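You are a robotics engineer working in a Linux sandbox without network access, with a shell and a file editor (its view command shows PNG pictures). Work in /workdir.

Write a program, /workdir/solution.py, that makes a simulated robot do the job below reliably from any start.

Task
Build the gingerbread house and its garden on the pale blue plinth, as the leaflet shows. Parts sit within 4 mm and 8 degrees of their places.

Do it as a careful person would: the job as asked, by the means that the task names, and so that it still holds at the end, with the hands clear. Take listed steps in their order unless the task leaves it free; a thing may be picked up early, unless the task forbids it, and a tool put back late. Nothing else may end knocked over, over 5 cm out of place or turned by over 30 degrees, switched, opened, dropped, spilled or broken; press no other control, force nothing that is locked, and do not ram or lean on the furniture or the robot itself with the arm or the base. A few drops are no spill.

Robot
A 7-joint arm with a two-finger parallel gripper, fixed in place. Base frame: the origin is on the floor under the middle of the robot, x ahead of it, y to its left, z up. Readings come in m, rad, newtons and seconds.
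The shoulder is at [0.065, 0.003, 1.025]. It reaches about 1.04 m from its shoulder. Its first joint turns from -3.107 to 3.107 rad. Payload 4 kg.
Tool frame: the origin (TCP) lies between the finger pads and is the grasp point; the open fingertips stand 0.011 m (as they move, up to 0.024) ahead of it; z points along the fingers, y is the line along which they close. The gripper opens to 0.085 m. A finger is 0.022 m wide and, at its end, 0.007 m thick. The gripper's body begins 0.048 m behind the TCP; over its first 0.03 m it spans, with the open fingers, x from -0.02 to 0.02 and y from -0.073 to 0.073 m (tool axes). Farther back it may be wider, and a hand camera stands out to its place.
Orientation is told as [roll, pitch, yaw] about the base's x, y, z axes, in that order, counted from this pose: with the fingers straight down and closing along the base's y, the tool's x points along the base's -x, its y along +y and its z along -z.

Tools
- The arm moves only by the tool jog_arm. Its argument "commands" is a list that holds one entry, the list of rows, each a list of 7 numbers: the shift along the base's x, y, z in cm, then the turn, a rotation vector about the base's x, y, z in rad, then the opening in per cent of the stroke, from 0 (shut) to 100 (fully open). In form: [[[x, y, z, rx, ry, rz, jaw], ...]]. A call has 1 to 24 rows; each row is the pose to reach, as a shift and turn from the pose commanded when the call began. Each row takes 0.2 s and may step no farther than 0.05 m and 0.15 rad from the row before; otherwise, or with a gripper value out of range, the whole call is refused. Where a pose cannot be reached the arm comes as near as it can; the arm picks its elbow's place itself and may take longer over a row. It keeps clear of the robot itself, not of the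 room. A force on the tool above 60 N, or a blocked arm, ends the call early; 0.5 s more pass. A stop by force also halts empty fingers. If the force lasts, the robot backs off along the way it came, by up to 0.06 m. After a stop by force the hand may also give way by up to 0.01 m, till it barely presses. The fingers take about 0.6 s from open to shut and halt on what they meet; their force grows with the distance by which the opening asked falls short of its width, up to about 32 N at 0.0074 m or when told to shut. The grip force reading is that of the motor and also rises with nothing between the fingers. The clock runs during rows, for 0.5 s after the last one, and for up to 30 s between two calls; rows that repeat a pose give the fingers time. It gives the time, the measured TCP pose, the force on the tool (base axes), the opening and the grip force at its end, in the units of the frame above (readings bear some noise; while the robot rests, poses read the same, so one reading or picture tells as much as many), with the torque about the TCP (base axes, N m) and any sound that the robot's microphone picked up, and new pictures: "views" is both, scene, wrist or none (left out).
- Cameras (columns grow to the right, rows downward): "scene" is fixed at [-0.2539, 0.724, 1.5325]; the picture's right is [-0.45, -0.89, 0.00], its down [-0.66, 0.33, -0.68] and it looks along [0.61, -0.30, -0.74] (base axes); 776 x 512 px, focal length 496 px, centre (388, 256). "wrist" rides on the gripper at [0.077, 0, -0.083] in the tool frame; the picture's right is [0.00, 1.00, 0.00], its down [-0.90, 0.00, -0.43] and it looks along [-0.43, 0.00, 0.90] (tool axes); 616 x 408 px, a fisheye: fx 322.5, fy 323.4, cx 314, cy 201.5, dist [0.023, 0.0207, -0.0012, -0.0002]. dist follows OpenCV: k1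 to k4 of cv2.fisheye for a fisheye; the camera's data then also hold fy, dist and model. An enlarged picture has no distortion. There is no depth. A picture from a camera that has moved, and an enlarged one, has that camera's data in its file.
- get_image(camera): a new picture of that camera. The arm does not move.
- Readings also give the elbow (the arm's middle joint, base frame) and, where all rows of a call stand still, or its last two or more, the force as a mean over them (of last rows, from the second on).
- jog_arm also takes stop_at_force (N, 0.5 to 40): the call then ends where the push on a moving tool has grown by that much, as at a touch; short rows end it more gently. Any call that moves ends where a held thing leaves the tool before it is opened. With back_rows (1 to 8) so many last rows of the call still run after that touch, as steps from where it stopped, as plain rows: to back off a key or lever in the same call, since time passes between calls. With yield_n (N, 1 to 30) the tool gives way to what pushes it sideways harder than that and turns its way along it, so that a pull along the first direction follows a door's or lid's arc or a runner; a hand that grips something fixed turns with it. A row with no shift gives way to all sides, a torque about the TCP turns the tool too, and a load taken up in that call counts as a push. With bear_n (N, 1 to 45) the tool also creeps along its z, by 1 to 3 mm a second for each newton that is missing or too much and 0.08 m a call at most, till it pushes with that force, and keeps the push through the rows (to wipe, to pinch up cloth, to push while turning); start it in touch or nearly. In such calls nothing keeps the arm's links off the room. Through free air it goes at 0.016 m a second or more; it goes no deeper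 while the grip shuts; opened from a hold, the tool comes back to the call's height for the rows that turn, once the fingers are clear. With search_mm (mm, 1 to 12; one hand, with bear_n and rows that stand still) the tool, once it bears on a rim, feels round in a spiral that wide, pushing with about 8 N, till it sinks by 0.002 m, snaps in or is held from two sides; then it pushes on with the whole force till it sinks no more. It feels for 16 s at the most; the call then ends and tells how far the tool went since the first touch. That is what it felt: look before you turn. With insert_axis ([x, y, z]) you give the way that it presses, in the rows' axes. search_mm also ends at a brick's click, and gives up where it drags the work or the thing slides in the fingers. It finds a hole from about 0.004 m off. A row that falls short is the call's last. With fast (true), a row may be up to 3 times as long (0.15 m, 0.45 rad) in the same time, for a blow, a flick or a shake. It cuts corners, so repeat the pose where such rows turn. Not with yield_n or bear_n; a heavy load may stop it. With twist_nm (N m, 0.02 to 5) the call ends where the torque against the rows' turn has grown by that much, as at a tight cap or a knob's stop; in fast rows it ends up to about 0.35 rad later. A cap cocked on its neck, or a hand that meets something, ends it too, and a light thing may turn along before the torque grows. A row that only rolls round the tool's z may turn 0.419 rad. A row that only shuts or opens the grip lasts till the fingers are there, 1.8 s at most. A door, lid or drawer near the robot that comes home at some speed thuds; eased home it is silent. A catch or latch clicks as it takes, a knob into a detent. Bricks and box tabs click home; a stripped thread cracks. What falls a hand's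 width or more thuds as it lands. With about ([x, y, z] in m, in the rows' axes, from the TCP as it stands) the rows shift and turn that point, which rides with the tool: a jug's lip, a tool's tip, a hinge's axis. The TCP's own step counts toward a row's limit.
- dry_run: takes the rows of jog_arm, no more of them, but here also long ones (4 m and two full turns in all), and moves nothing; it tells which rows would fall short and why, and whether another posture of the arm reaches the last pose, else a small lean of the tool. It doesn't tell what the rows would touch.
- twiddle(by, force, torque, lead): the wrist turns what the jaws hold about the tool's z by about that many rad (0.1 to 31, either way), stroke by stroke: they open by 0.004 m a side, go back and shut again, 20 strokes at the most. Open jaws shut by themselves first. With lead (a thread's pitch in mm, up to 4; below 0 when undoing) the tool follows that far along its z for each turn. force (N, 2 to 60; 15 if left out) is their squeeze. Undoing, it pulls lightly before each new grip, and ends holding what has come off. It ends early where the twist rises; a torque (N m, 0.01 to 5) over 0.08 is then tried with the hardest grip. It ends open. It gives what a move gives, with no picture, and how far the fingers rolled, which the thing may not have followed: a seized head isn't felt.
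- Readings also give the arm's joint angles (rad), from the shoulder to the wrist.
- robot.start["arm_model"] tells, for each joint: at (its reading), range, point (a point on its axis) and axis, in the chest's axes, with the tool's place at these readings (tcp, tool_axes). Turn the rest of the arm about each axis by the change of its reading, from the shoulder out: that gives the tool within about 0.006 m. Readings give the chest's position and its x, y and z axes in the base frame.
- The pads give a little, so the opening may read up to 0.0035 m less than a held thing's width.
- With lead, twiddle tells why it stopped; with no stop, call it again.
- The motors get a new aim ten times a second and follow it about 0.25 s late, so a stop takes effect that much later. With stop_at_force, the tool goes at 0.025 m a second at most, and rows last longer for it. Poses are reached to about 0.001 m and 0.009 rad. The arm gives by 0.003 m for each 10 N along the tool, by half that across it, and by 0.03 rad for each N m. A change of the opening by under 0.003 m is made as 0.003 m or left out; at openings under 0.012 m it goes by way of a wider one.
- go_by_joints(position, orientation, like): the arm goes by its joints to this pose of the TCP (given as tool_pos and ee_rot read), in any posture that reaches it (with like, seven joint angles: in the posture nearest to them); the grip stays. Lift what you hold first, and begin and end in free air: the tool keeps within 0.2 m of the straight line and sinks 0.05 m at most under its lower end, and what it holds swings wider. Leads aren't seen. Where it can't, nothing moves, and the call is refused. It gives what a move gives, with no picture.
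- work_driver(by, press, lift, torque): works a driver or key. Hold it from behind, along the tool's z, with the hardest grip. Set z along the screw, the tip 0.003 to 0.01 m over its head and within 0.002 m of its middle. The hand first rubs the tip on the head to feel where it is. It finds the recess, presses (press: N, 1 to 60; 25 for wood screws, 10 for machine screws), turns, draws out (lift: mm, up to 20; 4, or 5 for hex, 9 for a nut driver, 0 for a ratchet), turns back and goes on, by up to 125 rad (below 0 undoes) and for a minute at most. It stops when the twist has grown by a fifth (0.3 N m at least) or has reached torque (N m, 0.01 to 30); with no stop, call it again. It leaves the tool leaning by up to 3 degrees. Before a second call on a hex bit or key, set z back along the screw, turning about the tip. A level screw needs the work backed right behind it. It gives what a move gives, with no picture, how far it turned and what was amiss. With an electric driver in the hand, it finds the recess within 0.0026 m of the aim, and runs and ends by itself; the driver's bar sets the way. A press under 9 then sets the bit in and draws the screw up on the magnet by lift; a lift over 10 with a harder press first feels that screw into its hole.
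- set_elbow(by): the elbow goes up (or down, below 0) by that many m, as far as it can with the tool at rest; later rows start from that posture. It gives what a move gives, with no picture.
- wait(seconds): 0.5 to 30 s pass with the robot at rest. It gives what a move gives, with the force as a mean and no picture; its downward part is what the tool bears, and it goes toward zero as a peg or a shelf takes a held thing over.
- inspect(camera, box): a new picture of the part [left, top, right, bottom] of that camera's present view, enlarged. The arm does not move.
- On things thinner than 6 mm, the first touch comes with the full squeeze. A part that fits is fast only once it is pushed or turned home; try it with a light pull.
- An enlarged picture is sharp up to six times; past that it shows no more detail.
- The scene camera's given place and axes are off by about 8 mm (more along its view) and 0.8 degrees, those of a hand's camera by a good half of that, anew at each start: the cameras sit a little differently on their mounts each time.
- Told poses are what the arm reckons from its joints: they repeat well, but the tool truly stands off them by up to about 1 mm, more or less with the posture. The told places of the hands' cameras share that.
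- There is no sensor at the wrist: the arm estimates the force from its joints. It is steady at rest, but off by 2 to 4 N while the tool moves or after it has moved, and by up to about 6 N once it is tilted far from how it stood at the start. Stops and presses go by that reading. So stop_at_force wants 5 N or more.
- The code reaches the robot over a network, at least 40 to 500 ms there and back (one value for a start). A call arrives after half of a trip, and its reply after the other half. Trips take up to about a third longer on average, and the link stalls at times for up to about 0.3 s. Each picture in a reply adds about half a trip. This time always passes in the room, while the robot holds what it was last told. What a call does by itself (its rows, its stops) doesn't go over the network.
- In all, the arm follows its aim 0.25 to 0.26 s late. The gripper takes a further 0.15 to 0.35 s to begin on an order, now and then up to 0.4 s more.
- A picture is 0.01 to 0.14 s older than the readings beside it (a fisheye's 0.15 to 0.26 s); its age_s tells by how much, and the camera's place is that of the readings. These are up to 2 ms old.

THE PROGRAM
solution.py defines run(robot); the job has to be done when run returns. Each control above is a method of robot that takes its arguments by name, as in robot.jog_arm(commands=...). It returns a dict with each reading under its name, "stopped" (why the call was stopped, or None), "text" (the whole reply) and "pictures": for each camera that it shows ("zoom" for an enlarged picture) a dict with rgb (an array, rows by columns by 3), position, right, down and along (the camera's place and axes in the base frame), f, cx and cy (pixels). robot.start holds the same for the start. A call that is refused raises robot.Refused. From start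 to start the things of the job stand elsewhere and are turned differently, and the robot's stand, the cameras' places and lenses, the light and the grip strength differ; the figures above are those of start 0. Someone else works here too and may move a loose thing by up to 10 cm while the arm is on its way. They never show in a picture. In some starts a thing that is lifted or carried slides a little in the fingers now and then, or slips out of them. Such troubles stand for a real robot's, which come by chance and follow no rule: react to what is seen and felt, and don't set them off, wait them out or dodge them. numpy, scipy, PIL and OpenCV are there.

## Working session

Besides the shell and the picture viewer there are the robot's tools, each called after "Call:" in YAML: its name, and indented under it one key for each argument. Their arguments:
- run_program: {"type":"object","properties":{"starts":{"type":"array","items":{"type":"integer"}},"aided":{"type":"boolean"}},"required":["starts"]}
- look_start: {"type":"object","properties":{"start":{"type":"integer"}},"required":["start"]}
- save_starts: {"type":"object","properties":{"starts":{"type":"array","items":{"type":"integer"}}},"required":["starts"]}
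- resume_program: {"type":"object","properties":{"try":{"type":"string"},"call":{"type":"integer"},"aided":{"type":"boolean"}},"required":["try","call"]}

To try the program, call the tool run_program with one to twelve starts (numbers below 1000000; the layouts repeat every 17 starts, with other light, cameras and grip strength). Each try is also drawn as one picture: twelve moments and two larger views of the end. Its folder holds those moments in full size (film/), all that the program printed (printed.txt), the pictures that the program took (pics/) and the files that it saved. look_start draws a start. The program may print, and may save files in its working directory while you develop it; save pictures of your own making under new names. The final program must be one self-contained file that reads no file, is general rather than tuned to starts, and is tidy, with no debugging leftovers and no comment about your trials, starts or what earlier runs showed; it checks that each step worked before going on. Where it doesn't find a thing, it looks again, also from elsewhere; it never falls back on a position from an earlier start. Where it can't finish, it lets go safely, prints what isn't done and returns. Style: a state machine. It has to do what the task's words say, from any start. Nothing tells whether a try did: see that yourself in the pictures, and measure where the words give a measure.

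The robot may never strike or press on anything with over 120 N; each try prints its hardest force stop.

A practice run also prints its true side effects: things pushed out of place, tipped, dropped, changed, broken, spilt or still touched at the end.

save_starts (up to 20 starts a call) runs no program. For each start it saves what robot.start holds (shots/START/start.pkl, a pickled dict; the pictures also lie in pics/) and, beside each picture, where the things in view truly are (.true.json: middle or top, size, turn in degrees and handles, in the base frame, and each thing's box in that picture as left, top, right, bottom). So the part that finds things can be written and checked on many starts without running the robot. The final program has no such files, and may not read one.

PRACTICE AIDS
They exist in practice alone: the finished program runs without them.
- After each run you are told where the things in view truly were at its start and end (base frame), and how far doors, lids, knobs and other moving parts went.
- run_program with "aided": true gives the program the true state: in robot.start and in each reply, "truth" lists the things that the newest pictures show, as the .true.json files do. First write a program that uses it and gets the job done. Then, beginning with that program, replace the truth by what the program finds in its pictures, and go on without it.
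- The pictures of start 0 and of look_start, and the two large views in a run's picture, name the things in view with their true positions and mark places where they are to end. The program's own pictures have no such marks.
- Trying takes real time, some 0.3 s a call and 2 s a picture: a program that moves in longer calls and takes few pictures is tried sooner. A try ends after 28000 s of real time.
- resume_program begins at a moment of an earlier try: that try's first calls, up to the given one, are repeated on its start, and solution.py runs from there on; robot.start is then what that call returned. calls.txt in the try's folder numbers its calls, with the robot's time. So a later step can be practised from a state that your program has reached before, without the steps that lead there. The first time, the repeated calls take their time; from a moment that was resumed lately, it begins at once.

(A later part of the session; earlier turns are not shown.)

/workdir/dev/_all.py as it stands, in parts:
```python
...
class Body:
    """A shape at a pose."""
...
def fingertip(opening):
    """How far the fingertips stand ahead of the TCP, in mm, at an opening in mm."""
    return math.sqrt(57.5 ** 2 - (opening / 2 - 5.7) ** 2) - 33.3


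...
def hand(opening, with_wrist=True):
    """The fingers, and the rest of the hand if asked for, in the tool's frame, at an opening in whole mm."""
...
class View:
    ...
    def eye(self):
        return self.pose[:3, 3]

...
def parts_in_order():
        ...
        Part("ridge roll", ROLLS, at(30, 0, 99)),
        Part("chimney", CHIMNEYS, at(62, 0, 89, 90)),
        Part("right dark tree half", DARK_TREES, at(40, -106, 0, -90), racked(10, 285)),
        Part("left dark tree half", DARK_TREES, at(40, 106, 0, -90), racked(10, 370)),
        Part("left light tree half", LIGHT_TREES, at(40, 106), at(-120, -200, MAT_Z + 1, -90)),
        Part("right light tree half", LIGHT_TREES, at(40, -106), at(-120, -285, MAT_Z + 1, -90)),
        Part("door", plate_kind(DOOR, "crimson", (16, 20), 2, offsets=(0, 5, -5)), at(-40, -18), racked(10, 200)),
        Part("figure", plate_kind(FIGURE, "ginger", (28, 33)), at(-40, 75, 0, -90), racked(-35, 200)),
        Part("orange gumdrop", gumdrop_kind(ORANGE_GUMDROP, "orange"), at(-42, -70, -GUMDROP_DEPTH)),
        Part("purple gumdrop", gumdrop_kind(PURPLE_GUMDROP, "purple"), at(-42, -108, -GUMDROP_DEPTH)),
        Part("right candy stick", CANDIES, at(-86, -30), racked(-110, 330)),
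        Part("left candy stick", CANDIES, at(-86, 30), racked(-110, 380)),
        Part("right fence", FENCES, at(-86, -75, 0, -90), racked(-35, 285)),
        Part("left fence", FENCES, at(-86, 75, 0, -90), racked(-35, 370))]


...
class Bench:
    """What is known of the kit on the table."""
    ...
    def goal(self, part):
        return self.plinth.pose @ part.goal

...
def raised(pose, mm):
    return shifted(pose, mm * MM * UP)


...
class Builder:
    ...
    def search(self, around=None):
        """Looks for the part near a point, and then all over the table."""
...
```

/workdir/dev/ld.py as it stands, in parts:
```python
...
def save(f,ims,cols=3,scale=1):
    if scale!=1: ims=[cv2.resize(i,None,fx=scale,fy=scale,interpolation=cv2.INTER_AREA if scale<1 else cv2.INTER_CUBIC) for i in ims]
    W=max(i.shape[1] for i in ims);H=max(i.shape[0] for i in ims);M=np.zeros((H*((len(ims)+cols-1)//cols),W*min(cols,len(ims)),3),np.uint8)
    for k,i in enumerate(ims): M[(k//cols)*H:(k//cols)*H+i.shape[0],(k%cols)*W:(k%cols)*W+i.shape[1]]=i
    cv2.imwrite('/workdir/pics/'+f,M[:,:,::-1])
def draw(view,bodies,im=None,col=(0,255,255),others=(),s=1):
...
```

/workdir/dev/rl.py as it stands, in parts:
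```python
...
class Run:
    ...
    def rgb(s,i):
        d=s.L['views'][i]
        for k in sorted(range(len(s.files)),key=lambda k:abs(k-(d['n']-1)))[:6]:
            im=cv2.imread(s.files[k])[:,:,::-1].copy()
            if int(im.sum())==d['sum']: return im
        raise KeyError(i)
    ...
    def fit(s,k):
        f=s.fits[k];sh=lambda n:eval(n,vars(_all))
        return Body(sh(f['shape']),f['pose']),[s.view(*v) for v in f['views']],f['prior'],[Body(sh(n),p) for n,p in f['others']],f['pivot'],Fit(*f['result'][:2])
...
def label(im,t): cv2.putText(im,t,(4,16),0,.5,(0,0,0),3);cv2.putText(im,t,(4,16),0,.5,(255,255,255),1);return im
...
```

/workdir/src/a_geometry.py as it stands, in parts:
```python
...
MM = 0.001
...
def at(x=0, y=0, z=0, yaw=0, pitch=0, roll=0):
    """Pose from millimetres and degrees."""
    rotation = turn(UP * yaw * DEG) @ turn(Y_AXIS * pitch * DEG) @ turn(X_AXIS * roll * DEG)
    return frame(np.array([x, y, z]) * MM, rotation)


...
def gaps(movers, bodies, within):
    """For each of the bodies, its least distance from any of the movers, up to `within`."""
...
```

```bash
cd /workdir && cat src/c_vision.py
```

```text
# ---------------------------------------------------------------------------------------------------- vision

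# Each colour's mean and deviation in redness, blueness and brightness, relative to the plinth's blue.
PALETTE = {
    "blue": ((0.0, 0.01, -0.1), (0.03, 0.06, 0.25)), "socket": ((-0.11, 0.2, -1.0), (0.06, 0.1, 0.3)),
    "wood": ((0.165, -0.44, -0.35), (0.025, 0.045, 0.3)),
    "ginger": ((0.35, -0.49, -1.08), (0.045, 0.11, 0.4)), "chocolate": ((0.29, -0.21, -1.4), (0.045, 0.07, 0.27)),
    "wafer": ((0.155, -0.63, -0.6), (0.03, 0.1, 0.4)), "icing": ((0.15, -0.22, -0.05), (0.04, 0.08, 0.3)),
    "fir": ((-0.63, -0.7, -0.9), (0.16, 0.2, 0.42)), "lime": ((-0.43, -0.96, -0.45), (0.09, 0.17, 0.33)),
    "crimson": ((0.88, 0.02, -1.6), (0.18, 0.22, 0.4)),
    "red": ((0.94, -0.15, -1.4), (0.12, 0.12, 0.5)), "yellow": ((0.01, -1.05, -0.25), (0.06, 0.18, 0.35)),
    "orange": ((0.33, -0.38, -0.55), (0.04, 0.11, 0.35)), "purple": ((0.33, 0.22, -0.7), (0.07, 0.17, 0.45)),
}
BACKGROUND = {"blue", "wood"}
TO_FEATURES = np.array([[1, 0, 0], [-1.23, -1.15, 1], [0.3, 1, 0]], np.float32)


def likeness(logs, colour, shade=0.0):
    """How sure it is, from 0 to 1, that balanced logarithms of red, green and blue show a colour of the palette.

    The thing may lie in a shadow that takes up to `shade` off its brightness.
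    """
    features = logs @ TO_FEATURES

    def density(name):
        mean, deviation = np.array(PALETTE[name], np.float32)
        off = features - mean
        off[..., 2] += np.clip(-off[..., 2], 0, shade)
        return np.exp(-0.5 * ((off / deviation) ** 2).sum(-1)) / deviation.prod()

    own = density(colour)
    return own / (own + sum(density(name) for name in BACKGROUND - {colour}) + 3)


class View:
    """A picture with its camera's pose (x right, y down, z along the view)."""

    def __init__(self, picture):
        self.rgb = np.asarray(picture["rgb"])
        axes = np.array([picture["right"], picture["down"], picture["along"]], float).T
        self.pose = frame(picture["position"], Rotation.from_matrix(axes).as_matrix())
        self.focal = np.array([picture["f"], picture.get("fy", picture["f"])], float)
        self.centre = np.array([picture["cx"], picture["cy"]], float) - 0.5
        self.fisheye = picture.get("dist") if picture.get("model") == "fisheye" else None
        self.size = np.array(self.rgb.shape[1::-1])
        self.white, self.shade, self.blockers = None, 0.0, []

    @property
    def eye(self):
        return self.pose[:3, 3]

    def logs(self):
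        return np.log(cv2.GaussianBlur(self.rgb.astype(np.float32), (0, 0), 0.7) + 8)

    def project(self, points):
        local = (np.asarray(points) - self.eye) @ self.pose[:3, :3]
        if self.fisheye is None:
            return self.centre + self.focal * local[..., :2] / np.maximum(local[..., 2:], 1e-3)
        radius = np.linalg.norm(local[..., :2], axis=-1, keepdims=True) + 1e-12
        angle = np.arctan2(radius, local[..., 2:])
        bent = angle * (1 + sum(k * angle ** (2 * i + 2) for i, k in enumerate(self.fisheye)))
        return self.centre + self.focal * local[..., :2] * bent / radius

    def inside(self, pixels, margin=2):
        return ((pixels >= margin) & (pixels <= self.size - 1 - margin)).all(-1)

    def sample(self, image, pixels):
        """Values of an image of this view at a two-dimensional array of pixels."""
        return cv2.remap(image, pixels.astype(np.float32), None, cv2.INTER_LINEAR, borderMode=cv2.BORDER_REPLICATE)

    def free_of(self, bodies):
        """An image that is 1 wherever none of the bodies, and no part of the robot, is in the picture."""
        image = np.ones(self.rgb.shape[:2], np.float32)
        for body in [*bodies, *self.blockers]:
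            for hull in body.shape.hulls:
                corners = placed(body.pose, hull.points[hull.vertices])
                corners = corners[(corners - self.eye) @ self.pose[:3, 2] > 0.02]
                if len(corners) > 2:
                    cv2.fillConvexPoly(image, cv2.convexHull(self.project(corners).astype(np.int32)), 0)
        return cv2.erode(image, np.ones((5, 5), np.uint8))

    def sees(self, points, bodies):
        seen = self.inside(self.project(points))
        for body in [*bodies, *self.blockers]:
            if seen.any():
                seen[seen] = ~body.hides(points[seen], self.eye)
        return seen

    def likeness(self, pixels, colour):
        """How sure it is that pixels show a colour; those that are overexposed may well be icing."""
        logs = self.sample(self.logs, pixels)
        glare = 0.6 * (logs.max(-1) > math.log(258)) if colour == "icing" else 0
        return np.maximum(likeness(logs - self.white, colour, self.shade), glare)

    def flattened(self, image, plane, xs, ys):
        """An image of this view redrawn on a grid in the x-y plane of a pose, and which cells lie in the picture."""
        grid = np.stack([*np.meshgrid(xs, ys), np.zeros((len(ys), len(xs)))], -1)
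        pixels = self.project(placed(plane, grid))
        return self.sample(image, pixels), self.inside(pixels)


class Trace:
    """How strongly a picture shows an edge at each distance from where a body's edges are expected."""

    def __init__(self, view, body, others, reach):
        points, tangents, first, second, outward, lengths, colours = body.shape.edges
        rays = unit(placed(inverse(body.pose), view.eye) - points)
        facing = np.c_[(first * rays).sum(1), (second * rays).sum(1)]
        bend = (first * second).sum(1)
        rim, mark = (facing[:, 0] > 0) != (facing[:, 1] > 0), bend > 0.9999
        keep = rim | (facing.min(1) > 0.25) & (mark | (bend < 0.85))
        keep[keep] = view.sees(placed(body.pose, points[keep]), [body, *others])
        across = np.cross(tangents, rays)
        lengths = lengths * np.linalg.norm(across, axis=1)
        across = unit(across) * np.sign((across * outward).sum(1))[:, None]
        inset = body.shape.rounding * np.where(rim[:, None], 1.414 * outward - across, 0.414 * outward)
        self.view, self.points = view, (points - inset * ~mark[:, None])[keep]
        self.weights = (lengths * np.where(rim, 1.0, np.where(mark, 0.7, 0.3)))[keep]
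        if not keep.any():
            return
        world = placed(body.pose, self.points)
        self.pixels = view.project(world)
        along, aside = (view.project(placed(body.pose, self.points + 0.1 * MM * way[keep])) - self.pixels
                        for way in (tangents, across))
        self.normals = unit(along)[:, ::-1] * [-1, 1]
        self.normals *= np.sign((self.normals * aside).sum(1))[:, None]
        self.scale = view.focal[0] / np.linalg.norm(world.mean(0) - view.eye)
        self.span = int(np.clip(reach * self.scale, 4, 90)) + 3
        lines = self.pixels[:, None] + self.normals[:, None] * np.arange(-self.span, self.span + 1)[:, None]
        taps = [lines + along[:, None] * k for k in (-6, 0, 6)]
        slope = gaussian_filter1d(sum(view.sample(view.logs, tap) for tap in taps) / 3, 0.9, axis=1, order=1)
        self.contrast = np.linalg.norm(slope, axis=2) * view.inside(lines)
        self.response = self.contrast ** 2 / (self.contrast ** 2 + 0.04 ** 2)
        bounding = np.where(rim | mark, colours[:len(keep)], "")[keep]
        for colour in set(bounding) & set(PALETTE) if view.white is not None else ():
            rows, gap = bounding == colour, max(2, round(0.5 * MM * self.scale))
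            match = np.pad(view.likeness(lines[rows], colour), ((0, 0), (gap, gap)), "edge")
            self.response[rows] *= 0.25 + 0.75 * match[:, :-2 * gap] * (1 - 0.6 * match[:, 2 * gap:])

    def offsets(self, pose):
        """How many pixels each edge sample lies outward of where it was traced, with the body at this pose."""
        return ((self.view.project(placed(pose, self.points)) - self.pixels) * self.normals).sum(1)

    def peaks(self, offsets):
        """Offset and strength of the edge that lies nearest to each of these offsets."""
        cells, rows = np.arange(1 - self.span, self.span), np.arange(len(offsets))
        before, here, after = self.contrast[:, :-2], self.contrast[:, 1:-1], self.contrast[:, 2:]
        slack = 1.0 + 0.3 * MM * self.scale
        merit = (self.response[:, 1:-1] * ((here >= before) & (here > after))
                 * np.exp(-0.5 * ((cells - offsets[:, None]) / slack) ** 2))
        best = merit.argmax(1)
        before, here, after = before[rows, best], here[rows, best], after[rows, best]
        return cells[best] + 0.5 * (after - before) / np.maximum(2 * here - before - after, 1e-6), merit[rows, best]


Fit = collections.namedtuple("Fit", "pose quality")


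def spread(x, y, z, roll, pitch, yaw):
    """Standard deviations of a pose, from millimetres and degrees."""
    return np.r_[np.array([x, y, z]) * MM, np.array([roll, pitch, yaw]) * DEG]


def fit(body, views, prior, others=(), pivot=None):
    """Fits a body's edges to pictures.

    The body may have moved, along and about the axes of `pivot`, by the standard deviations `prior`.  The result
    holds the pose and the share of the edges that were found.
    """
    pivot = body.pose if pivot is None else pivot
    local, rng = inverse(pivot) @ body.pose, np.random.default_rng(0)
    lever = np.linalg.norm(placed(local, body.shape.corners), axis=1).max()
    change, width = np.zeros(6), 1.0

    def pose_at(amounts):
        return pivot @ motion(amounts * prior) @ local

    for stage in range(3):
        reach = 3 * width * (prior[:3].max() + lever * prior[3:].max())
        traces = [Trace(view, Body(body.shape, pose_at(change)), others, reach) for view in views]
        traces = [trace for trace in traces if len(trace.points) > 3]
        if not traces:
            return Fit(body.pose, 0.0)
        rates = [np.column_stack([trace.offsets(pose_at(change + step)) for step in np.eye(6) * 0.01]) / 0.01
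                 for trace in traces]
        if stage < 2:
            change = change + best_shift(traces, rates, change, width, rng)
        width *= 0.3
    for _ in range(5):
        information, pull, found = np.eye(6), -change, 0.0
        for trace, rate in zip(traces, rates):
            offsets = trace.offsets(pose_at(change))
            peaks, strength = trace.peaks(offsets)
            weights = trace.weights / (10 * MM) * strength ** 2 / (0.4 ** 2 + (0.15 * MM * trace.scale) ** 2)
            information += rate.T @ (rate * weights[:, None])
            pull = pull + rate.T @ (weights * (peaks - offsets))
            found += trace.weights @ strength
        change = change + np.linalg.solve(information, pull)
    return Fit(pose_at(change), found / sum(trace.weights.sum() for trace in traces))


def best_shift(traces, rates, change, width, rng):
    """The further change of pose that lays the edges best on the traces, by sampling ever more narrowly."""
    total = sum(trace.weights.sum() for trace in traces)

    def ranked(trials, blur):
        scores = -0.5 * ((change + trials) ** 2).sum(1) / 100
        for trace, rate in zip(traces, rates):
            offsets = trials @ rate.T
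            response = gaussian_filter1d(trace.response, max(0.7, blur * np.median(offsets.std(0))), axis=1)
            response[:, [0, -1]] = 0
            cells = np.clip(np.rint(offsets).astype(int) + trace.span, 0, 2 * trace.span)
            scores += response[np.arange(len(rate)), cells] @ trace.weights / total
        return trials[np.argsort(-scores)]

    best, covariance = np.zeros(6), np.eye(6) * (1.4 * width) ** 2
    for count in (1500, 600, 400, 300, 300, 200, 200):
        elite = ranked(np.vstack([best, rng.multivariate_normal(best, covariance, count)]), 0.12)[:25]
        best, covariance = elite[0], 0.8 * np.cov(elite.T) + 0.12 * covariance
    lines = np.vstack([np.eye(6), np.linalg.svd(np.vstack(rates), full_matrices=False)[2]])
    for _ in range(2):
        best = ranked(best + np.vstack([lines * step for step in np.linspace(-4, 4, 65) * width]), 0)[0]
    return best


def agreement(body, views, others, shifts=np.zeros((1, 3))):
    """How well, from 0 to 1, a body's visible skin has the right colours in the pictures, for each of some shifts."""
    points, normals, colours = (column[::len(column) // 150 + 1] for column in body.shape.skin)
    points, normals = placed(body.pose, points), normals @ body.pose[:3, :3].T
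    right, total = collections.defaultdict(float), collections.defaultdict(float)
    for view in views:
        facing = (unit(view.eye - points) * normals).sum(1)
        seen = facing > 0.3
        seen[seen] = view.sees(points[seen], [body, *others])
        for colour in set(colours[seen]) & set(PALETTE):
            rows = seen & (colours == colour)
            right[colour] += view.likeness(view.project(points[rows] + shifts[:, None]), colour) @ facing[rows]
            total[colour] += facing[rows].sum()
    if not total:
        return np.zeros(len(shifts))
    return np.exp(sum(total[c] * np.log(right[c] / total[c] + 0.01) for c in total) / sum(total.values()))


Finding = collections.namedtuple("Finding", "merit pose")
NOTHING = Finding(0.0, None)


def best_of(findings):
    return max([NOTHING, *findings], key=lambda finding: finding.merit)


def measure(body, views, others, prior, pivot):
    """Fits a body, and rates from 0 to 1 how well both edges and colours bear the fit out."""
    result = fit(body, views, prior, others, pivot)
    return Finding(result.quality * agreement(Body(body.shape, result.pose), views, others)[0], result.pose)


def track(body, views, others, pivot, usual, possible, limit=math.inf):
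    """Measures a body that is usually about where it is thought to be, but may have slid or turned much farther.

    `usual` and `possible` are standard deviations along and about the axes of `pivot`, which slides by `limit` times
    the latter at most.  A pose that would hide much of the body explains less of the pictures, and counts for less.
    """
    def allowed(slide):
        return (np.abs(slide @ pivot[:3, :3]) < limit * possible[:3]).all()

    def in_view(pose):
        return sum(Trace(view, Body(body.shape, pose), others, 0).weights.sum() for view in views) + 1 * MM

    best = measure(body, views, others, usual, pivot)
    steps = [np.arange(-4, 5) * 1.5 * reach if reach > 2 * MM else [0] for reach in possible[:3]]
    slides = np.array(list(filter(allowed, np.array(list(itertools.product(*steps))) @ pivot[:3, :3].T)))
    scores = agreement(Body(body.shape, best.pose), views, others, slides)
    slide = slides[np.argmax(scores * (1 - 2 * np.linalg.norm(slides, axis=1)))]
    starts = [shifted(best.pose, slide)] if slide.any() else []
    if best.merit < 0.65:
        turns = [sign * 2.3 * angles for angles in np.diag(possible)[3:] if angles.max() > 5 * DEG for sign in (1, -1)]
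        starts += [body.pose] + [pivot @ motion(six) @ inverse(pivot) @ body.pose for six in turns]
    poses = [fit(Body(body.shape, start), views, possible, others, pivot).pose for start in starts]
    rivals = [measure(Body(body.shape, pose), views, others, usual, pivot) for pose in poses]
    expected = in_view(best.pose)
    rival = best_of(Finding(merit * min(1.0, in_view(pose) / expected), pose)
                    for merit, pose in rivals if allowed((pose @ inverse(body.pose) @ pivot - pivot)[:3, 3]))
    return rival if rival.merit > 1.1 * best.merit + 0.06 else best


def find_plinth(view, shoulder, yaws):
    """The best fit of the plinth anywhere in a picture, starting from its pattern of pale blue and dark slots."""
    cell, half = 5 * MM, 42
    pattern = np.zeros((8 * half + 1,) * 2, np.float32)
    for outline, value in [(rectangle(0, 0, 210, 280), 1)] + [(mark[1], 0) for mark in PLINTH.marks]:
        cv2.fillConvexPoly(pattern, np.rint(outline * MM / cell * 4 + 4 * half).astype(np.int32), value)
    pattern = cv2.resize(pattern, (2 * half + 1,) * 2, interpolation=cv2.INTER_AREA)
    rim = cv2.dilate(pattern, np.ones((9, 9), np.uint8))
    colours = view.rgb.astype(np.float32)
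    blueness = np.minimum(colours[..., 2] - 0.6 * colours[..., 0], colours[..., 0] - 20)
    steps, best = np.arange(-1.0, 1.0, cell), (-1.0, None)
    planes = [frame(shoulder - UP * depth) for depth in np.arange(0.16, 0.42, 0.03)]
    maps = [view.flattened(blueness, plane, steps, steps) for plane in planes]
    for yaw in yaws:
        rotate = cv2.getRotationMatrix2D((half, half), -yaw, 1)
        template, mask = (cv2.warpAffine(image, rotate, pattern.shape) for image in (pattern, rim))
        template = mask * (template - (template * mask).sum() / mask.sum())
        for plane, (image, valid) in zip(planes, maps):
            scores = cv2.matchTemplate(image * valid, template, cv2.TM_CCORR) / np.abs(template).sum()
            _, score, _, (column, row) = cv2.minMaxLoc(scores)
            if score > best[0]:
                best = score, plane @ frame([steps[column + half], steps[row + half], 0], turn(UP * yaw * DEG))
    ray = unit(best[1][:3, 3] - view.eye)
    fits = [fit(Body(PLINTH, shifted(best[1], ray * depth)), [view], spread(6, 6, 12, 0.7, 0.7, 2))
            for depth in np.arange(-0.06, 0.2, 0.025)]
    return max(fits, key=lambda result: result.quality)


def camera_depth(view, seat):
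    """How far along the tool the wrist camera sits, judged by the open fingertips from about its seat on the tool."""
    view = copy.copy(view)
    view.pose, view.blockers = seat, []
    tips = fit(Body(OPEN_FINGERTIPS, np.eye(4)), [view], spread(0.5, 0.5, 1.5, 0.01, 0.01, 0.01))
    return seat[2, 3] - tips.pose[2, 3]


def calibrate(tools, views, plinths, mount):
    """The wrist camera's error on its mount and the plinth's pose that agree best with the plinth's fits.

    These leave the camera's place along the tool uncertain, so a second round takes that from the fingertips.
    """
    points = box(105, 140, (0, 0)) * MM
    seen = [placed(inverse(view.pose) @ plinth, points) for view, plinth in zip(views, plinths)]
    level = frame(plinths[0][:3, 3], turn(UP * math.atan2(plinths[0][1, 0], plinths[0][0, 0])))
    prior = np.r_[spread(5, 5, 7, 0.6, 0.6, 0.6), spread(50, 50, 50, 0.1, 0.1, 10)]

    def solve(depth, doubt):
        def misses(amounts):
            error, change = (motion(six) for six in (amounts * prior).reshape(2, 6))
            gaps = [placed(tool @ mount @ error, corners) - placed(level @ change, points)
                    for tool, corners in zip(tools, seen)]
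            return np.r_[np.ravel(gaps) / (0.7 * MM), amounts, ((mount @ error)[2, 3] - depth) / doubt]

        result = least_squares(misses, np.zeros(12), loss="soft_l1", f_scale=2.0)
        error, change = (motion(six) for six in (result.x * prior).reshape(2, 6))
        return error, level @ change, 0.7 * MM * np.sqrt(np.mean(result.fun[:-13] ** 2))

    seat = mount @ solve(0.0, math.inf)[0]
    return solve(np.median([camera_depth(view, seat) for view in views]), 0.1 * MM)
```

```bash
cd /workdir/dev && cat > rw.py <<'E'
"""rw.py RUN fits... : wrist views only, prior (magenta) and result"""
from rl import *
R=Run(sys.argv[1]);ims=[];o=dict(a.split('=') for a in sys.argv[2:] if '=' in a)
for k in [int(a) for a in sys.argv[2:] if '=' not in a]:
    b,V,prior,O,pv,r=R.fit(k)
    for v in V:
        if v.camera!='wrist': continue
        im=np.clip(v.rgb.astype(float)*float(o.get('g',1)),0,255).astype(np.uint8)
        if o.get('p'): im=draw(v,[b],im,(255,0,255),O)
        if not o.get('raw'): im=draw(v,[Body(b.shape,r.pose)],im,(0,255,255),O)
        sc=int(o.get('s',380))/max(im.shape[:2]);ims.append(label(cv2.resize(im,None,fx=sc,fy=sc,interpolation=cv2.INTER_AREA),f'{k} {R.fits[k]["who"]} q{r.quality:.2f}'))
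save('m.png',ims,int(o.get('c',4)))
E
python rw.py 030_start83 169 170 172 187 188 190 192 194 p=1 g=1.5
```

```text
(no output)
```

View /workdir/pics/m.png

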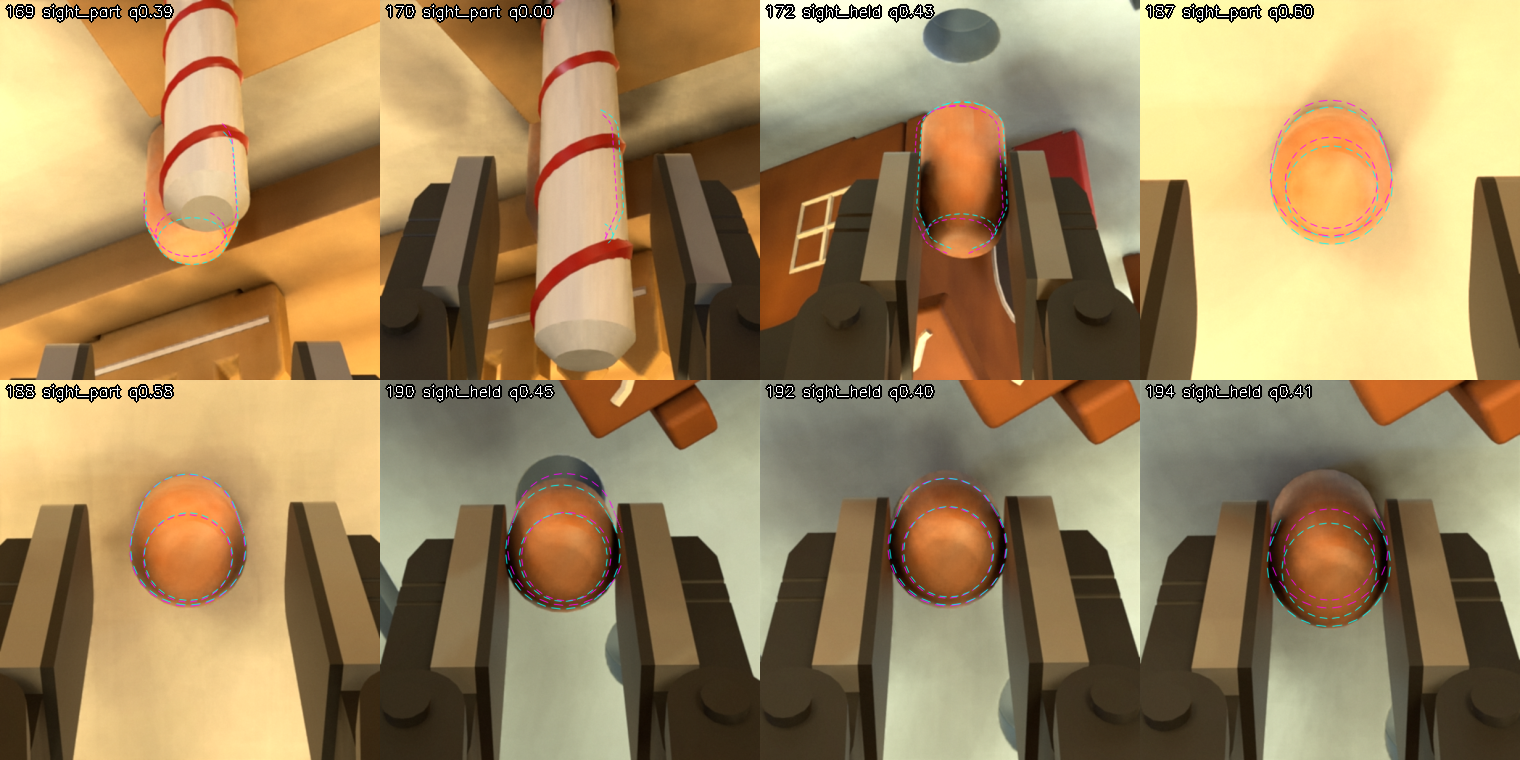

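```bash
cd /workdir/dev && cat ld.py; grep -n "def gaps" -A22 ../src/a_geometry.py; cat > t52.py <<'E'
from rl import *
B=Bench(np.eye(4))
k=[p.name for p in B.parts].index('orange gumdrop')
for p in B.parts[:k]: p.pose=p.goal;p.done=True
for name in ('orange gumdrop',):
  part=B.parts[k];O=[p.body for p in B.parts[:k]]
  for h,lean in ((12,0),(12,12),(12,-12),(13,17),(13,-17),(14,22),(14,-22)):
    g=at(z=h,pitch=lean)@at(roll=180)@at(z=-fingertip(18));row=[]
    for yaw in range(0,360,15):
        t=part.goal@at(yaw=yaw)@g
        a=gaps([Body(hand(18),raised(t,r)) for r in np.arange(4.5,95,6)],O,.02).min()
        b=gaps([Body(hand(27),raised(t,r)) for r in np.arange(4.5,50,6)],O,.02).min()
        row.append(f'{a/MM:.0f}/{b/MM:.0f}')
    print(h,lean,'camx',np.sign((at()@g)[2,0]),' '.join(row))
E
python t52.py
```

```text
import glob,json,sys,os,pickle
_src=''.join(open(f).read() for f in sorted(glob.glob('/workdir/src/[a-y]_*.py')))
open('/workdir/dev/_all.py','w').write(_src)
from _all import *
def pic(f):
    c=json.load(open(f.replace('.png','.json')));c['rgb']=cv2.imread(f)[:,:,::-1].copy();return c
def save(f,ims,cols=3,scale=1):
    if scale!=1: ims=[cv2.resize(i,None,fx=scale,fy=scale,interpolation=cv2.INTER_AREA if scale<1 else cv2.INTER_CUBIC) for i in ims]
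    W=max(i.shape[1] for i in ims);H=max(i.shape[0] for i in ims);M=np.zeros((H*((len(ims)+cols-1)//cols),W*min(cols,len(ims)),3),np.uint8)
    for k,i in enumerate(ims): M[(k//cols)*H:(k//cols)*H+i.shape[0],(k%cols)*W:(k%cols)*W+i.shape[1]]=i
    cv2.imwrite('/workdir/pics/'+f,M[:,:,::-1])
def draw(view,bodies,im=None,col=(0,255,255),others=(),s=1):
    if im is None: im=view.rgb.copy() if s==1 else cv2.resize(view.rgb,None,fx=s,fy=s,interpolation=cv2.INTER_CUBIC)
    for b in bodies:
        P,T,n1,n2,out,L,c=b.shape.edges;R=b.pose[:3,:3];P=placed(b.pose,P);e=view.eye-P
        f1=((n1@R.T)*e).sum(1)>0;f2=((n2@R.T)*e).sum(1)>0;d=(n1*n2).sum(1)
        k=(f1!=f2)|(f1&f2&((d<.85)|(d>.9999)));k&=view.sees(P,[*bodies,*others])
        for p,t,l in zip(P[k],T[k]@R.T,L[k]):
            u=((view.project([p-t*l*.3,p+t*l*.3])+.5)*s-.5)*16
            cv2.line(im,tuple(u[0].astype(int)),tuple(u[1].astype(int)),col,1,cv2.LINE_AA,4)
    return im
np.set_printoptions(suppress=True,linewidth=200)
257:def gaps(movers, bodies, within):
258-    """For each of the bodies, its least distance from any of the movers, up to `within`."""
259-    points = np.vstack([placed(mover.pose, mover.shape.cloud) for mover in movers])
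260-    low, high = points.min(0), points.max(0)
261-    result = np.full(len(bodies), within)
262-    for index, body in enumerate(bodies):
263-        middle = body.middle
264-        if np.linalg.norm(middle - np.clip(middle, low, high)) < body.shape.radius + within:
265-            result[index] = body.distance(points, within)
266-        if 0 < result[index] < within:
267-            corners = placed(body.pose, body.shape.corners)
268-            result[index] = min(mover.distance(corners, result[index]) for mover in movers)
269-    return result
12 0 camx 0.0 -3/-3 -0/-2 -0/-0 0/1 -3/-1 -2/-2 -3/-3 -3/-3 -5/-3 -3/-3 -3/-3 -3/-3 -3/-3 -0/-2 1/2 0/1 -3/-1 -2/-2 -3/-3 -3/-3 -3/-3 -3/-3 -3/-3 -3/-3
12 12 camx -1.0 -3/-3 -3/-3 -8/-8 -7/-7 -3/-3 -3/-3 -3/-3 -3/-3 -3/-3 -4/-6 -3/-3 -3/-3 2/2 5/6 7/9 6/7 4/4 0/0 -0/-2 -1/-3 -3/-3 -3/-3 -3/-3 -3/-3
12 -12 camx 1.0 2/2 5/6 7/9 6/7 4/4 0/0 -0/-2 -1/-3 -3/-3 -3/-3 -3/-3 -3/-3 -3/-3 -3/-3 -3/-3 -6/-6 -6/-6 -5/-5 -4/-4 -3/-3 -3/-3 -4/-6 -3/-3 -3/-3
13 17 camx -1.0 -3/-4 -6/-5 -8/-8 -5/-5 -4/-4 -3/-3 -3/-3 -3/-3 -3/-3 -4/-5 -3/-3 0/-1 2/4 5/6 7/10 8/9 5/7 3/3 -0/-0 -1/-3 -2/-3 -3/-3 -3/-3 -3/-3
13 -17 camx 1.0 2/4 5/6 7/10 8/9 5/7 3/3 -0/-0 -1/-3 -2/-3 -5/-3 -3/-3 -3/-3 -3/-4 -5/-5 -3/-3 -6/-6 -6/-6 -4/-4 -5/-5 -3/-3 -3/-3 -5/-6 -3/-3 0/-1
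14 22 camx -1.0 -3/-4 -5/-6 -9/-9 -7/-7 -5/-5 -5/-5 -6/-6 -3/-3 -6/-6 -5/-5 -3/-2 0/-1 3/4 5/7 7/10 8/9 4/6 4/3 1/-0 0/-1 -1/-3 -3/-3 -5/-6 -3/-3
14 -22 camx 1.0 3/4 5/7 7/10 8/9 4/6 4/3 1/-0 0/-1 -1/-3 -2/-3 -6/-6 -3/-3 -3/-4 -5/-6 -6/-6 -6/-6 -6/-6 -6/-6 -6/-6 -3/-3 -6/-6 -6/-6 -3/-2 0/-1
```

```bash
cd /workdir && grep -n "ridge roll" runs/030_start82/log.txt | head -3; awk '/examine ridge roll/&&!s{s=1} s{print; n++} n>48{exit}' runs/030_start82/log.txt | cut -c1-210; grep -h "SWEEP" runs/*/log.txt | head -30
```

```text
27:   at_rest ridge roll m0.31 [-220. -605.  -15.] up[ 0. -0.  1.] x[ 0. -1.  0.]
28:   at_rest ridge roll m0.43 [  32. -337.  -10.] up[-0.  0.  1.] x[ 0.4  0.9 -0. ]
29:   at_rest ridge roll m0.01 [-72. 323. -10.] up[-0.  0.  1.] x[ 1.   0.2 -0. ]
[304 t487 c97] examine ridge roll w27.2 g0.0 F[-2.  1. -2.] 
   fit77 examine ROLL m0.61 d[ 1.5 -0.3  2.6][ 2.6 -0.  -0. ]
[310 t498 c97] reach ridge roll w27.2 g0.0 F[-1.  0.  2.] 
   fit78 sight_part ROLL m0.58 d[-0.8  0.1  0.5][-0.   1.3 -0. ]
[314 t516 c108] grip  w27.2 g0.0 F[-1. -1. -1.] plan 2.6 g0.3 pk0.3 z[-0. -0. -1.] x[ 0.4  0.9 -0. ] -> z[ 0.  0. -1.] x[-1.  0.  0.] r2 True
   fit79 sight_part ROLL m0.49 d[-0.1 -0.3  0.1][-0.  -0.2 -0. ]
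   STOPPED jog_arm stopped in row 3: the held thing left the tool; the commanded pose is  [0.5323, -0.2158, 0.7565] [-1.1, -1.2, -0.7] 0.0196 2.1
   ask 10.5 -> 10.4/0.3
   ask 10.5 -> 10.8/1.0
[320 t525 c108] let_go  w10.8 g1.0 F[-1. -1. -0.] 
[322 t529 c108] choose ridge roll w26.0 g0.1 F[-4.  1. -2.] off[  -2.8  336.2 -108.4][   1.1    0.6 -111.8] done=False
[322 t529 c108] examine ridge roll w26.0 g0.1 F[-4.  1. -2.] 
   fit80 examine ROLL m0.55 d[ 0.4 -2.9  2.8][-7.5 -4.2 -0.9]
   at_rest ridge roll m0.55 [  36. -337.   -8.] up[-0. -0.  1.] x[-0.4 -0.9 -0. ]
   seated ridge roll m0.00 
[330 t541 c109] reach ridge roll w26.0 g0.0 F[-2.  0. -1.] 
   fit81 sight_part ROLL m0.53 d[-0.3 -0.7 -0.5][ 0.1 -0.2  0.4]
[335 t560 c118] grip  w26.0 g0.0 F[-3. -2.  1.] plan 2.3 g0.3 pk0.0 z[ 0.   0.1 -1. ] x[-0.4 -0.9 -0.1] -> z[ 0.  0. -1.] x[-1.  0.  0.] r2 True
   fit82 sight_part ROLL m0.37 d[-0.3 -0.1 -0.3][ 0.  -0.2  0.1]
[340 t567 c118] let_go  w10.8 g0.0 F[-3. -2.  1.] 
[342 t571 c118] choose ridge roll w26.0 g0.0 F[-2. -1. -2.] off[  -5.2  336.  -106.8][-1.7  2.5 68. ] done=False
[342 t571 c118] examine ridge roll w26.0 g0.0 F[-2. -1. -2.] 
   fit83 examine ROLL m0.53 d[ 1.2 -0.5 -5.9][-3.6  1.  -0.6]
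   at_rest ridge roll m0.58 [  35. -336.  -10.] up[-0. -0.  1.] x[-0.4 -0.9 -0. ]
   seated ridge roll m0.00 
[351 t585 c119] reach ridge roll w26.0 g0.1 F[-2. -1.  0.] 
   fit84 sight_part ROLL m0.57 d[-0.5  0.2 -0.5][0.  1.5 0.2]
[357 t610 c130] grip  w26.0 g0.0 F[-2. -1.  2.] plan 3.6 g1.4 pk0.2 z[ 0.  0. -1.] x[-0.4 -0.9 -0. ] -> z[ 0. -0. -1.] x[ 1. -0. -0.] r2 True
   fit85 sight_part ROLL m0.46 d[ 1.  -0.1 -0.4][-0.   1.1  0. ]
   STOPPED jog_arm stopped in row 3: the held thing left the tool; the commanded pose is  [0.5436, -0.1914, 0.7554] [-2.6, -1.1, 1.6] 0.012 2.8
   ask 10.5 -> 11.2/1.5
[361 t615 c130] lift  w11.2 g1.5 F[-3. -1.  2.] 
[362 t618 c130] carry  w11.2 g2.0 F[-2. -1. -2.] 
[363 t623 c130] approach  w11.2 g1.4 F[-3. -1. -3.] 
   fit86 sight_held PLINTH q0.70 d[ 0.3 -0.1  0.4][-0.  -0.1  0. ]
   fit87 sight_held ROLL m0.35 d[-0.7 -0.3  2.3][-0.2  0.  -0.4]
[369 t629 c131] align  w11.2 g1.5 F[-0. -0.  0.] off[-0.4 -0.2 37.2][-0.3 -0.3 -0.5] done=False
   fit88 sight_held PLINTH q0.75 d[ 0.1  0.2 -0. ][-0.  -0.1  0. ]
   fit89 sight_held ROLL m0.38 d[-0.7 -0.7  1.3][-0.3  0.1 -0.4]
[373 t630 c132] insert  w11.2 g1.2 F[-0. -0.  0.] off[-0.3 -0.3  9.5][-0.3  0.3  0.1] done=False
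   fit90 sight_held PLINTH q0.73 d[0.  0.2 0.4][-0. -0.  0.]
   fit91 sight_held ROLL m0.46 d[-1.2 -0.1 -2.1][-0.1 -0.3 -0.2]
[379 t637 c132] release  w11.2 g1.3 F[-3. -2. -1.] off[-0.4  0.8 -2.7][ 0.4 -0.3  0.3] done=False
[381 t643 c133] check  w22.0 g0.0 F[ 0. -1. -3.] off[0. 0. 0.][0. 0. 0.] done=False
   fit92 confirm ROLL m0.58 d[-0.5  0.9 -1.9][-1.1 -0.1  0.2]
[384 t644 c133] choose ridge roll w22.0 g0.0 F[ 0. -1. -3.] off[-0.5  0.9 -1.9][-1.1 -0.1  0.2] done=True
[384 t644 c133] examine chimney w22.0 g0.0 F[ 0. -1. -3.] 
   fit93 examine CHIMNEY m0.34 d[-1.  -0.3  1.6][-0.5  1.4 -0.3]
   at_rest chimney m0.34 [ -83. -220.    3.] up[-0.  0.  1.] x[-0.1  1.  -0. ]
SWEEP left roof panel 18
SWEEP 0.3: 18.0/0.0 18.0/0.1 18.0/0.0
SWEEP 0.5: 18.0/3.0 18.0/0.5 18.0/0.6
SWEEP 0.7: 18.0/2.6 18.0/0.9 18.0/0.1
SWEEP 0.9: 18.0/3.2 18.0/4.0 18.0/1.6
SWEEP 1.1: 18.0/3.3 18.0/4.1 18.0/4.4
SWEEP 1.3: 18.0/4.4 18.0/4.2 18.0/4.4
SWEEP 1.5: 18.0/7.8 18.0/4.5 18.0/4.4
SWEEP 1.7: 18.0/5.8 18.0/5.8 18.0/5.7
SWEEP 2.0: 18.0/11.3 18.0/11.5 18.0/10.8
SWEEP chimney 22
SWEEP 0.3: 22.7/1.6 22.7/3.2 22.7/4.2
SWEEP 0.5: 22.7/4.3 22.7/4.3 22.7/4.2
SWEEP 0.7: 22.7/4.2 22.7/4.8 22.7/4.1
SWEEP right candy stick 10
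SWEEP 0.3: 10.0/0.2 10.0/0.0 10.0/0.0
SWEEP 0.5: 10.0/0.1 10.0/0.1 10.0/0.2
SWEEP 0.7: 10.0/4.9 10.0/2.5 10.0/1.2
SWEEP 0.9: 10.0/0.7 10.0/0.2 10.0/0.5
SWEEP 1.1: 10.0/6.1 10.0/3.2 10.0/1.7
SWEEP right candy stick 10
SWEEP 0.3: 9.5/1.5 9.5/1.4 9.5/0.5
SWEEP 0.5: 9.5/1.6 9.5/1.5 10.0/1.6
SWEEP 0.7: 10.0/1.7 8.8/1.7 10.0/1.2
SWEEP 0.9: 10.5/1.2 8.8/1.2 10.0/1.0
SWEEP 1.1: 8.8/1.6 10.0/1.2 8.5/1.2
SWEEP 1.3: 8.8/0.9 8.5/0.5 9.2/0.9
SWEEP 1.5: 8.5/1.1 9.2/1.4 9.2/0.9
SWEEP 1.7: 8.8/1.4 8.0/1.7 8.0/1.3
SWEEP 2.0: 8.5/1.2 7.5/0.9 7.5/1.9
```

```bash
cd /workdir && for f in runs/0[123]*/log.txt; do awk -v f=$(basename $(dirname $f)) '/^\[/{st=$4; if($4=="reach"||$4=="examine"){p=$5" "$6" "$7; sub(/ w[0-9].*/,"",p)}; w=$0; sub(/.* w/,"w",w); sub(/ F.*/,"",w)} /left the tool/{n=split($0,a," "); r=$0; sub(/.*stopped in /,"",r); sub(/:.*/,"",r); print f, st, p, w, r, "->", a[n-1], a[n]}' $f; done | tail -50; grep -h -B1 -A3 "SWEEP.*roll\|SWEEP \[" runs/*/log.txt | head; grep -l "SWEEP 13.4" runs/*/log.txt
```

```text
015_start0 carry chimney w22.8 g5.3 row 8 -> turn about
017_start12 grip right roof panel w31.1 g0.1 row 6 -> turn about
017_start12 grip purple gumdrop w30.8 g0.1 row 3 -> 0.211, 1.
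017_start19 align left roof panel w17.5 g2.7 row 1 -> 0.2421, 1.
017_start19 align right roof panel w16.8 g2.7 row 4 -> turn about
017_start21 carry left roof panel w18.0 g3.7 row 7 -> about t
018_start26 grip chimney w35.2 g0.0 row 3 -> [0.4549, 0.0359,
018_start26 grip right candy stick w23.2 g0.2 row 3 -> 0.2631, 1.35
018_start31 grip purple gumdrop w30.8 g0.1 row 3 -> 0.2331, 1.332]
018_start31 grip right candy stick w22.8 g0.0 row 3 -> 0.2808, 1.29
018_start31 recover right candy stick w10.0 g0.1 row 4 -> the to
018_start31 recover right candy stick w10.0 g2.1 row 4 -> about the
018_start31 grip right candy stick w22.8 g0.0 row 3 -> 0.2301, 1.294
018_start31 recover right candy stick w10.0 g0.4 row 4 -> turn abo
020_start36 grip ridge roll w27.2 g0.1 row 3 -> 0.0092 15.3
020_start36 grip ridge roll w26.8 g0.0 row 3 -> 0.014 0.1
020_start36 grip ridge roll w26.8 g0.0 row 3 -> 0.0137 0.0
020_start38 grip ridge roll w27.2 g0.1 row 3 -> 0.0123 1.7
020_start40 grip ridge roll w27.2 g0.1 row 3 -> 0.0112 0.2
020_start41 grip ridge roll w26.8 g0.0 row 3 -> 0.0112 1.5
020_start41 grip ridge roll w26.8 g0.0 row 3 -> 0.0112 0.8
020_start41 grip ridge roll w26.8 g0.0 row 3 -> 0.012 1.9
020_start41 grip ridge roll w26.8 g0.0 row 3 -> 0.0104 8.6
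020_start41 grip ridge roll w26.8 g0.2 row 3 -> 0.0108 1.5
021_start34 grip ridge roll w26.7 g0.0 row 3 -> 0.0124 0.1
021_start36 grip ridge roll w26.8 g0.0 row 3 -> 0.0128 0.1
021_start36 grip ridge roll w26.8 g0.0 row 3 -> 0.0108 0.1
021_start36 grip ridge roll w26.8 g0.0 row 3 -> 0.0157 0.1
021_start36 grip ridge roll w26.8 g0.0 row 3 -> 0.0144 1.8
022_start34 grip ridge roll w26.7 g0.1 row 3 -> 0.0151 0.0
023_start40 lift chimney w36.1 g5.3 row 9 -> 0.0336 0.0
023_start41 grip purple gumdrop w31.2 g0.0 row 3 -> 0.02 1.2
024_start44 insert left wall w6.7 g3.2 row 6 -> 0.0067 4.0
024_start49 grip orange gumdrop w31.2 g0.0 row 3 -> 0.0175 0.1
026_start53 carry chimney w36.4 g5.4 row 9 -> 0.034 0.0
027_start44 grip right roof panel w25.9 g0.1 row 3 -> 0.02 0.1
027_start54 lift left roof panel w17.9 g6.3 row 9 -> 0.016 0.0
028_start53 carry left roof panel w18.0 g5.6 row 11 -> 0.0151 0.1
028_start59 carry ridge roll w11.5 g3.9 row 6 -> 0.01 0.0
028_start63 grip orange gumdrop w30.7 g0.2 row 3 -> 0.0221 2.5
028_start63 recover orange gumdrop w18.9 g5.7 row 8 -> 0.0157 0.1
029_start63 grip purple gumdrop w31.4 g0.1 row 3 -> 0.0173 2.7
029_start66 grip orange gumdrop w31.2 g0.2 row 3 -> 0.0172 0.4
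029_start66 withdraw orange gumdrop w18.0 g3.4 row 1 -> 0.0168 1.2
029_start68 grip purple gumdrop w31.3 g0.1 row 3 -> 0.0252 1.3
030_start82 grip ridge roll w27.2 g0.0 row 3 -> 0.0196 2.1
030_start82 grip ridge roll w26.0 g0.0 row 3 -> 0.012 2.8
030_start82 grip orange gumdrop w30.8 g0.1 row 3 -> 0.0196 0.5
[51 t106 c19] grip  w26.7 g0.0 F[-0.  0.  2.] plan 0.3 g0.0 pk0.3 z[-0. -0. -1.] x[ 0. -1.  0.] -> z[-0. -0. -1.] x[ 0. -1.  0.] r0 False
SWEEP [ -56.5 -234.8   -8.5]
   STOPPED jog_arm stopped in row 3: the held thing left the tool; the commanded pose is  [0.5384, 0.2335, 0.7519] [-0.3, 0.7, 2.1] 0.0124 0.1
SWEEP h2.0 F[-0.  1.  2.] |13.4: 13.5/0.1 13.5/0.1 |12.9: 13.2/0.9 13.5/0.6 |12.4: 12.7/1.1 12.4/0.1 |11.9: 11.1/0.1 11.1/0.0 |11.5: 11.1/0.1 11.1/0.0 |11.2: 11.1/0.1 11.1/0.0 |10.9: 10.8/0.3 10.8/0.1
SWEEP h4.0 F[0. 1. 1.] |13.4: 13.5/0.0 13.5/0.1 |12.9: 12.7/0.1 12.7/0.1 |12.4: 12.7/0.0 12.7/0.0 |11.9: 11.6/0.0 11.6/0.0 |11.5: 11.6/0.0 11.9/0.1 |11.2: 10.8/0.0 10.8/0.1 |10.9: 10.8/0.0 10.8/0.1
--
[53 t101 c17] grip  w26.8 g0.0 F[-0. -0. -1.] plan 0.5 g0.3 pk0.2 z[-0.   0.1 -1. ] x[ 0.5 -0.9 -0.1] -> z[-0.   0.1 -1. ] x[-0.5  0.9  0.1] r0 False
SWEEP [-156.4 -425.2   -8.7]
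   SHORT [-0.    -0.    -0.003  0.006  0.004  0.002] [-0.01  0.9  -0.18  1.51  0.13  0.83 -0.48] [ 0.1   0.89  0.    1.51 -0.06  0.83 -0.34]
   SHORT [ 0.    -0.002 -0.003  0.001  0.003  0.001] [-0.    0.9  -0.17  1.5   0.13  0.84 -0.48] [ 0.1   0.89  0.    1.51 -0.05  0.83 -0.35]
runs/022_start34/log.txt
```

```bash
cd /workdir && grep -h "SWEEP" runs/022*/log.txt runs/021*/log.txt | cut -c1-260; cat > dev/t53.py <<'E'
import glob,re
for d in sorted(glob.glob('/workdir/runs/02[3-9]*')+glob.glob('/workdir/runs/03*')):
    L=open(d+'/log.txt').read().split('\n');part=None;out=[];on=False
    for l in L:
        m=re.match(r'\[(\d+) .*?\] (\w+) (.*)',l)
        if m:
            c,st,rest=m.groups()
            if st in('reach','examine'): part=rest.split(' w')[0].strip()
            if part=='ridge roll' and st in('carry','release'): out.append(st[0]+re.search(r'w(\S+) g(\S+)',rest).expand(r'\1/\2'))
            if part=='ridge roll' and st=='grip': out.append('|g'+re.search(r' g(\S+) pk',rest).group(1))
        elif part=='ridge roll' and 'ask' in l and '->' in l: out.append(l.split('-> ')[1])
        elif part=='ridge roll' and 'left the tool' in l: out.append('LEFT')
    print(d[-11:].replace('_start','_'),' '.join(out))
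E
python dev/t53.py | cut -c1-150
```

```text
SWEEP [ -54.7 -234.9   -8.5]
SWEEP 13.4: 13.5/0.0 13.5/0.1 13.5/0.1 13.5/0.0
SWEEP 12.4: 11.9/3.3 11.9/3.6 11.9/3.2 11.9/3.2
SWEEP 11.5: 12.4/2.1 12.4/1.7 12.4/1.6 12.4/1.1
SWEEP 10.5: 11.9/3.2 11.9/3.2 11.9/3.2 11.9/3.6
SWEEP 10.5: 11.9/2.8 11.9/2.8 11.9/2.5 11.9/2.9
SWEEP 10.5: 11.9/2.8 11.9/2.6 11.9/2.7 11.9/3.2
SWEEP 12.4: 12.4/0.0 12.4/0.1 12.4/0.0 12.4/0.0
SWEEP 9.8: 10.5/0.9 10.5/0.4 10.5/0.1 10.5/0.7
SWEEP [ -56.5 -234.8   -8.5]
SWEEP h2.0 F[-0.  1.  2.] |13.4: 13.5/0.1 13.5/0.1 |12.9: 13.2/0.9 13.5/0.6 |12.4: 12.7/1.1 12.4/0.1 |11.9: 11.1/0.1 11.1/0.0 |11.5: 11.1/0.1 11.1/0.0 |11.2: 11.1/0.1 11.1/0.0 |10.9: 10.8/0.3 10.8/0.1
SWEEP h4.0 F[0. 1. 1.] |13.4: 13.5/0.0 13.5/0.1 |12.9: 12.7/0.1 12.7/0.1 |12.4: 12.7/0.0 12.7/0.0 |11.9: 11.6/0.0 11.6/0.0 |11.5: 11.6/0.0 11.9/0.1 |11.2: 10.8/0.0 10.8/0.1 |10.9: 10.8/0.0 10.8/0.1
SWEEP h6.5 F[-0.  1. -0.] |13.4: 14.0/0.0 14.0/0.0 |12.9: 12.7/0.1 12.7/0.1 |12.4: 12.7/0.1 12.7/0.2 |11.9: 11.9/0.0 11.9/0.1 |11.5: 11.9/0.1 11.9/0.1 |11.2: 10.8/0.1 10.8/0.0 |10.9: 10.8/0.0 10.8/0.0
SWEEP 3 [ -56.5 -235.1   -9.5]
SWEEP [-156.4 -425.2   -8.7]
SWEEP [-155.6 -425.3   -8.7]
SWEEP [-156.5 -425.6   -6.3]
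SWEEP [-155.7 -425.3   -8.5]
SWEEP [-156.1 -425.7   -9.1]
SWEEP [-155.5 -425.8   -8.8]
SWEEP [-156.3 -426.4   -6.3]
SWEEP h2.0 F[-3. -1.  9.] |13.4: 14.4/1.0 13.7/0.4 |12.9: 13.1/0.8 13.1/0.3 |12.4: 12.8/0.8 12.8/0.0 |11.9: 12.1/0.5 12.4/0.1 |11.5: 11.5/1.1 12.1/1.1 |11.2: 11.5/1.2 12.1/0.6 |10.9: 11.5/1.0 11.2/0.4
SWEEP h4.0 F[ 2. -1.  3.] |13.4: 13.1/0.5 13.7/0.3 |12.9: 13.1/0.6 13.7/0.5 |12.4: 12.8/1.0 12.8/0.6 |11.9: 12.4/1.2 12.4/0.5 |11.5: 12.1/0.9 11.5/0.6 |11.2: 11.5/0.4 11.5/0.4 |10.9: 11.2/1.1 11.5/0.8
SWEEP h6.5 F[ 1. -2. -0.] |13.4: 13.7/0.0 13.7/0.1 |12.9: 13.7/0.1 12.4/0.0 |12.4: 12.4/0.0 12.4/0.0 |11.9: 11.5/0.3 11.5/0.1 |11.5: 11.5/0.1 11.5/0.0 |11.2: 11.5/0.2 11.5/0.0 |10.9: 11.2/1.2 11.5/0.5
SWEEP 3 [-158.  -427.8  -10.8]
023_34 |g0.3 11.9/3.8 c11.9/3.7 r11.9/3.5
023_35 |g0.3 11.7/4.8 c11.7/4.0 r11.7/4.1
023_36 |g0.3 12.1/3.3 c12.1/3.2 r12.1/3.2
023_38 |g0.3 12.0/2.8 c12.0/3.0 r12.0/2.9
023_40 |g0.3 11.5/4.0 c11.5/3.7 r11.5/3.4
023_41 |g0.3 12.0/3.2 c12.0/3.5 r12.0/3.4
024_37 |g0.3 11.9/3.3 c11.9/2.8 r11.6/2.8
024_39 |g0.9 11.7/3.7 c11.7/3.9 r11.7/3.5
024_42 |g0.9 11.6/4.2 c11.6/4.3 r11.6/4.8
024_43 |g0.3 12.0/3.2 c12.0/3.1 r12.0/2.9
024_44 
024_45 |g0.3 11.5/4.6 c11.5/3.9 r11.5/4.7
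024_46 |g0.3 11.9/4.1 c11.9/3.1 r11.5/3.1 |g0.3 10.9/1.5 11.5/2.3 c11.5/2.2 r11.5/2.1
024_47 |g0.3 12.0/3.9 c12.0/3.2 r12.0/3.4
024_48 |g0.3 12.0/2.8 c12.0/3.3 r12.0/2.3
024_49 |g0.3 12.0/2.8 c12.0/2.8 r12.0/2.6
024_50 |g0.3 11.2/4.0 c11.2/3.5 r11.2/2.8Traceback (most recent call last):
  File "/workdir/dev/t53.py", line 3, in <module>
    L=open(d+'/log.txt').read().split('\n');part=None;out=[];on=False
      ~~~~^^^^^^^^^^^^^^
FileNotFoundError: [Errno 2] No such file or directory: '/workdir/runs/025_start0/log.txt'
```

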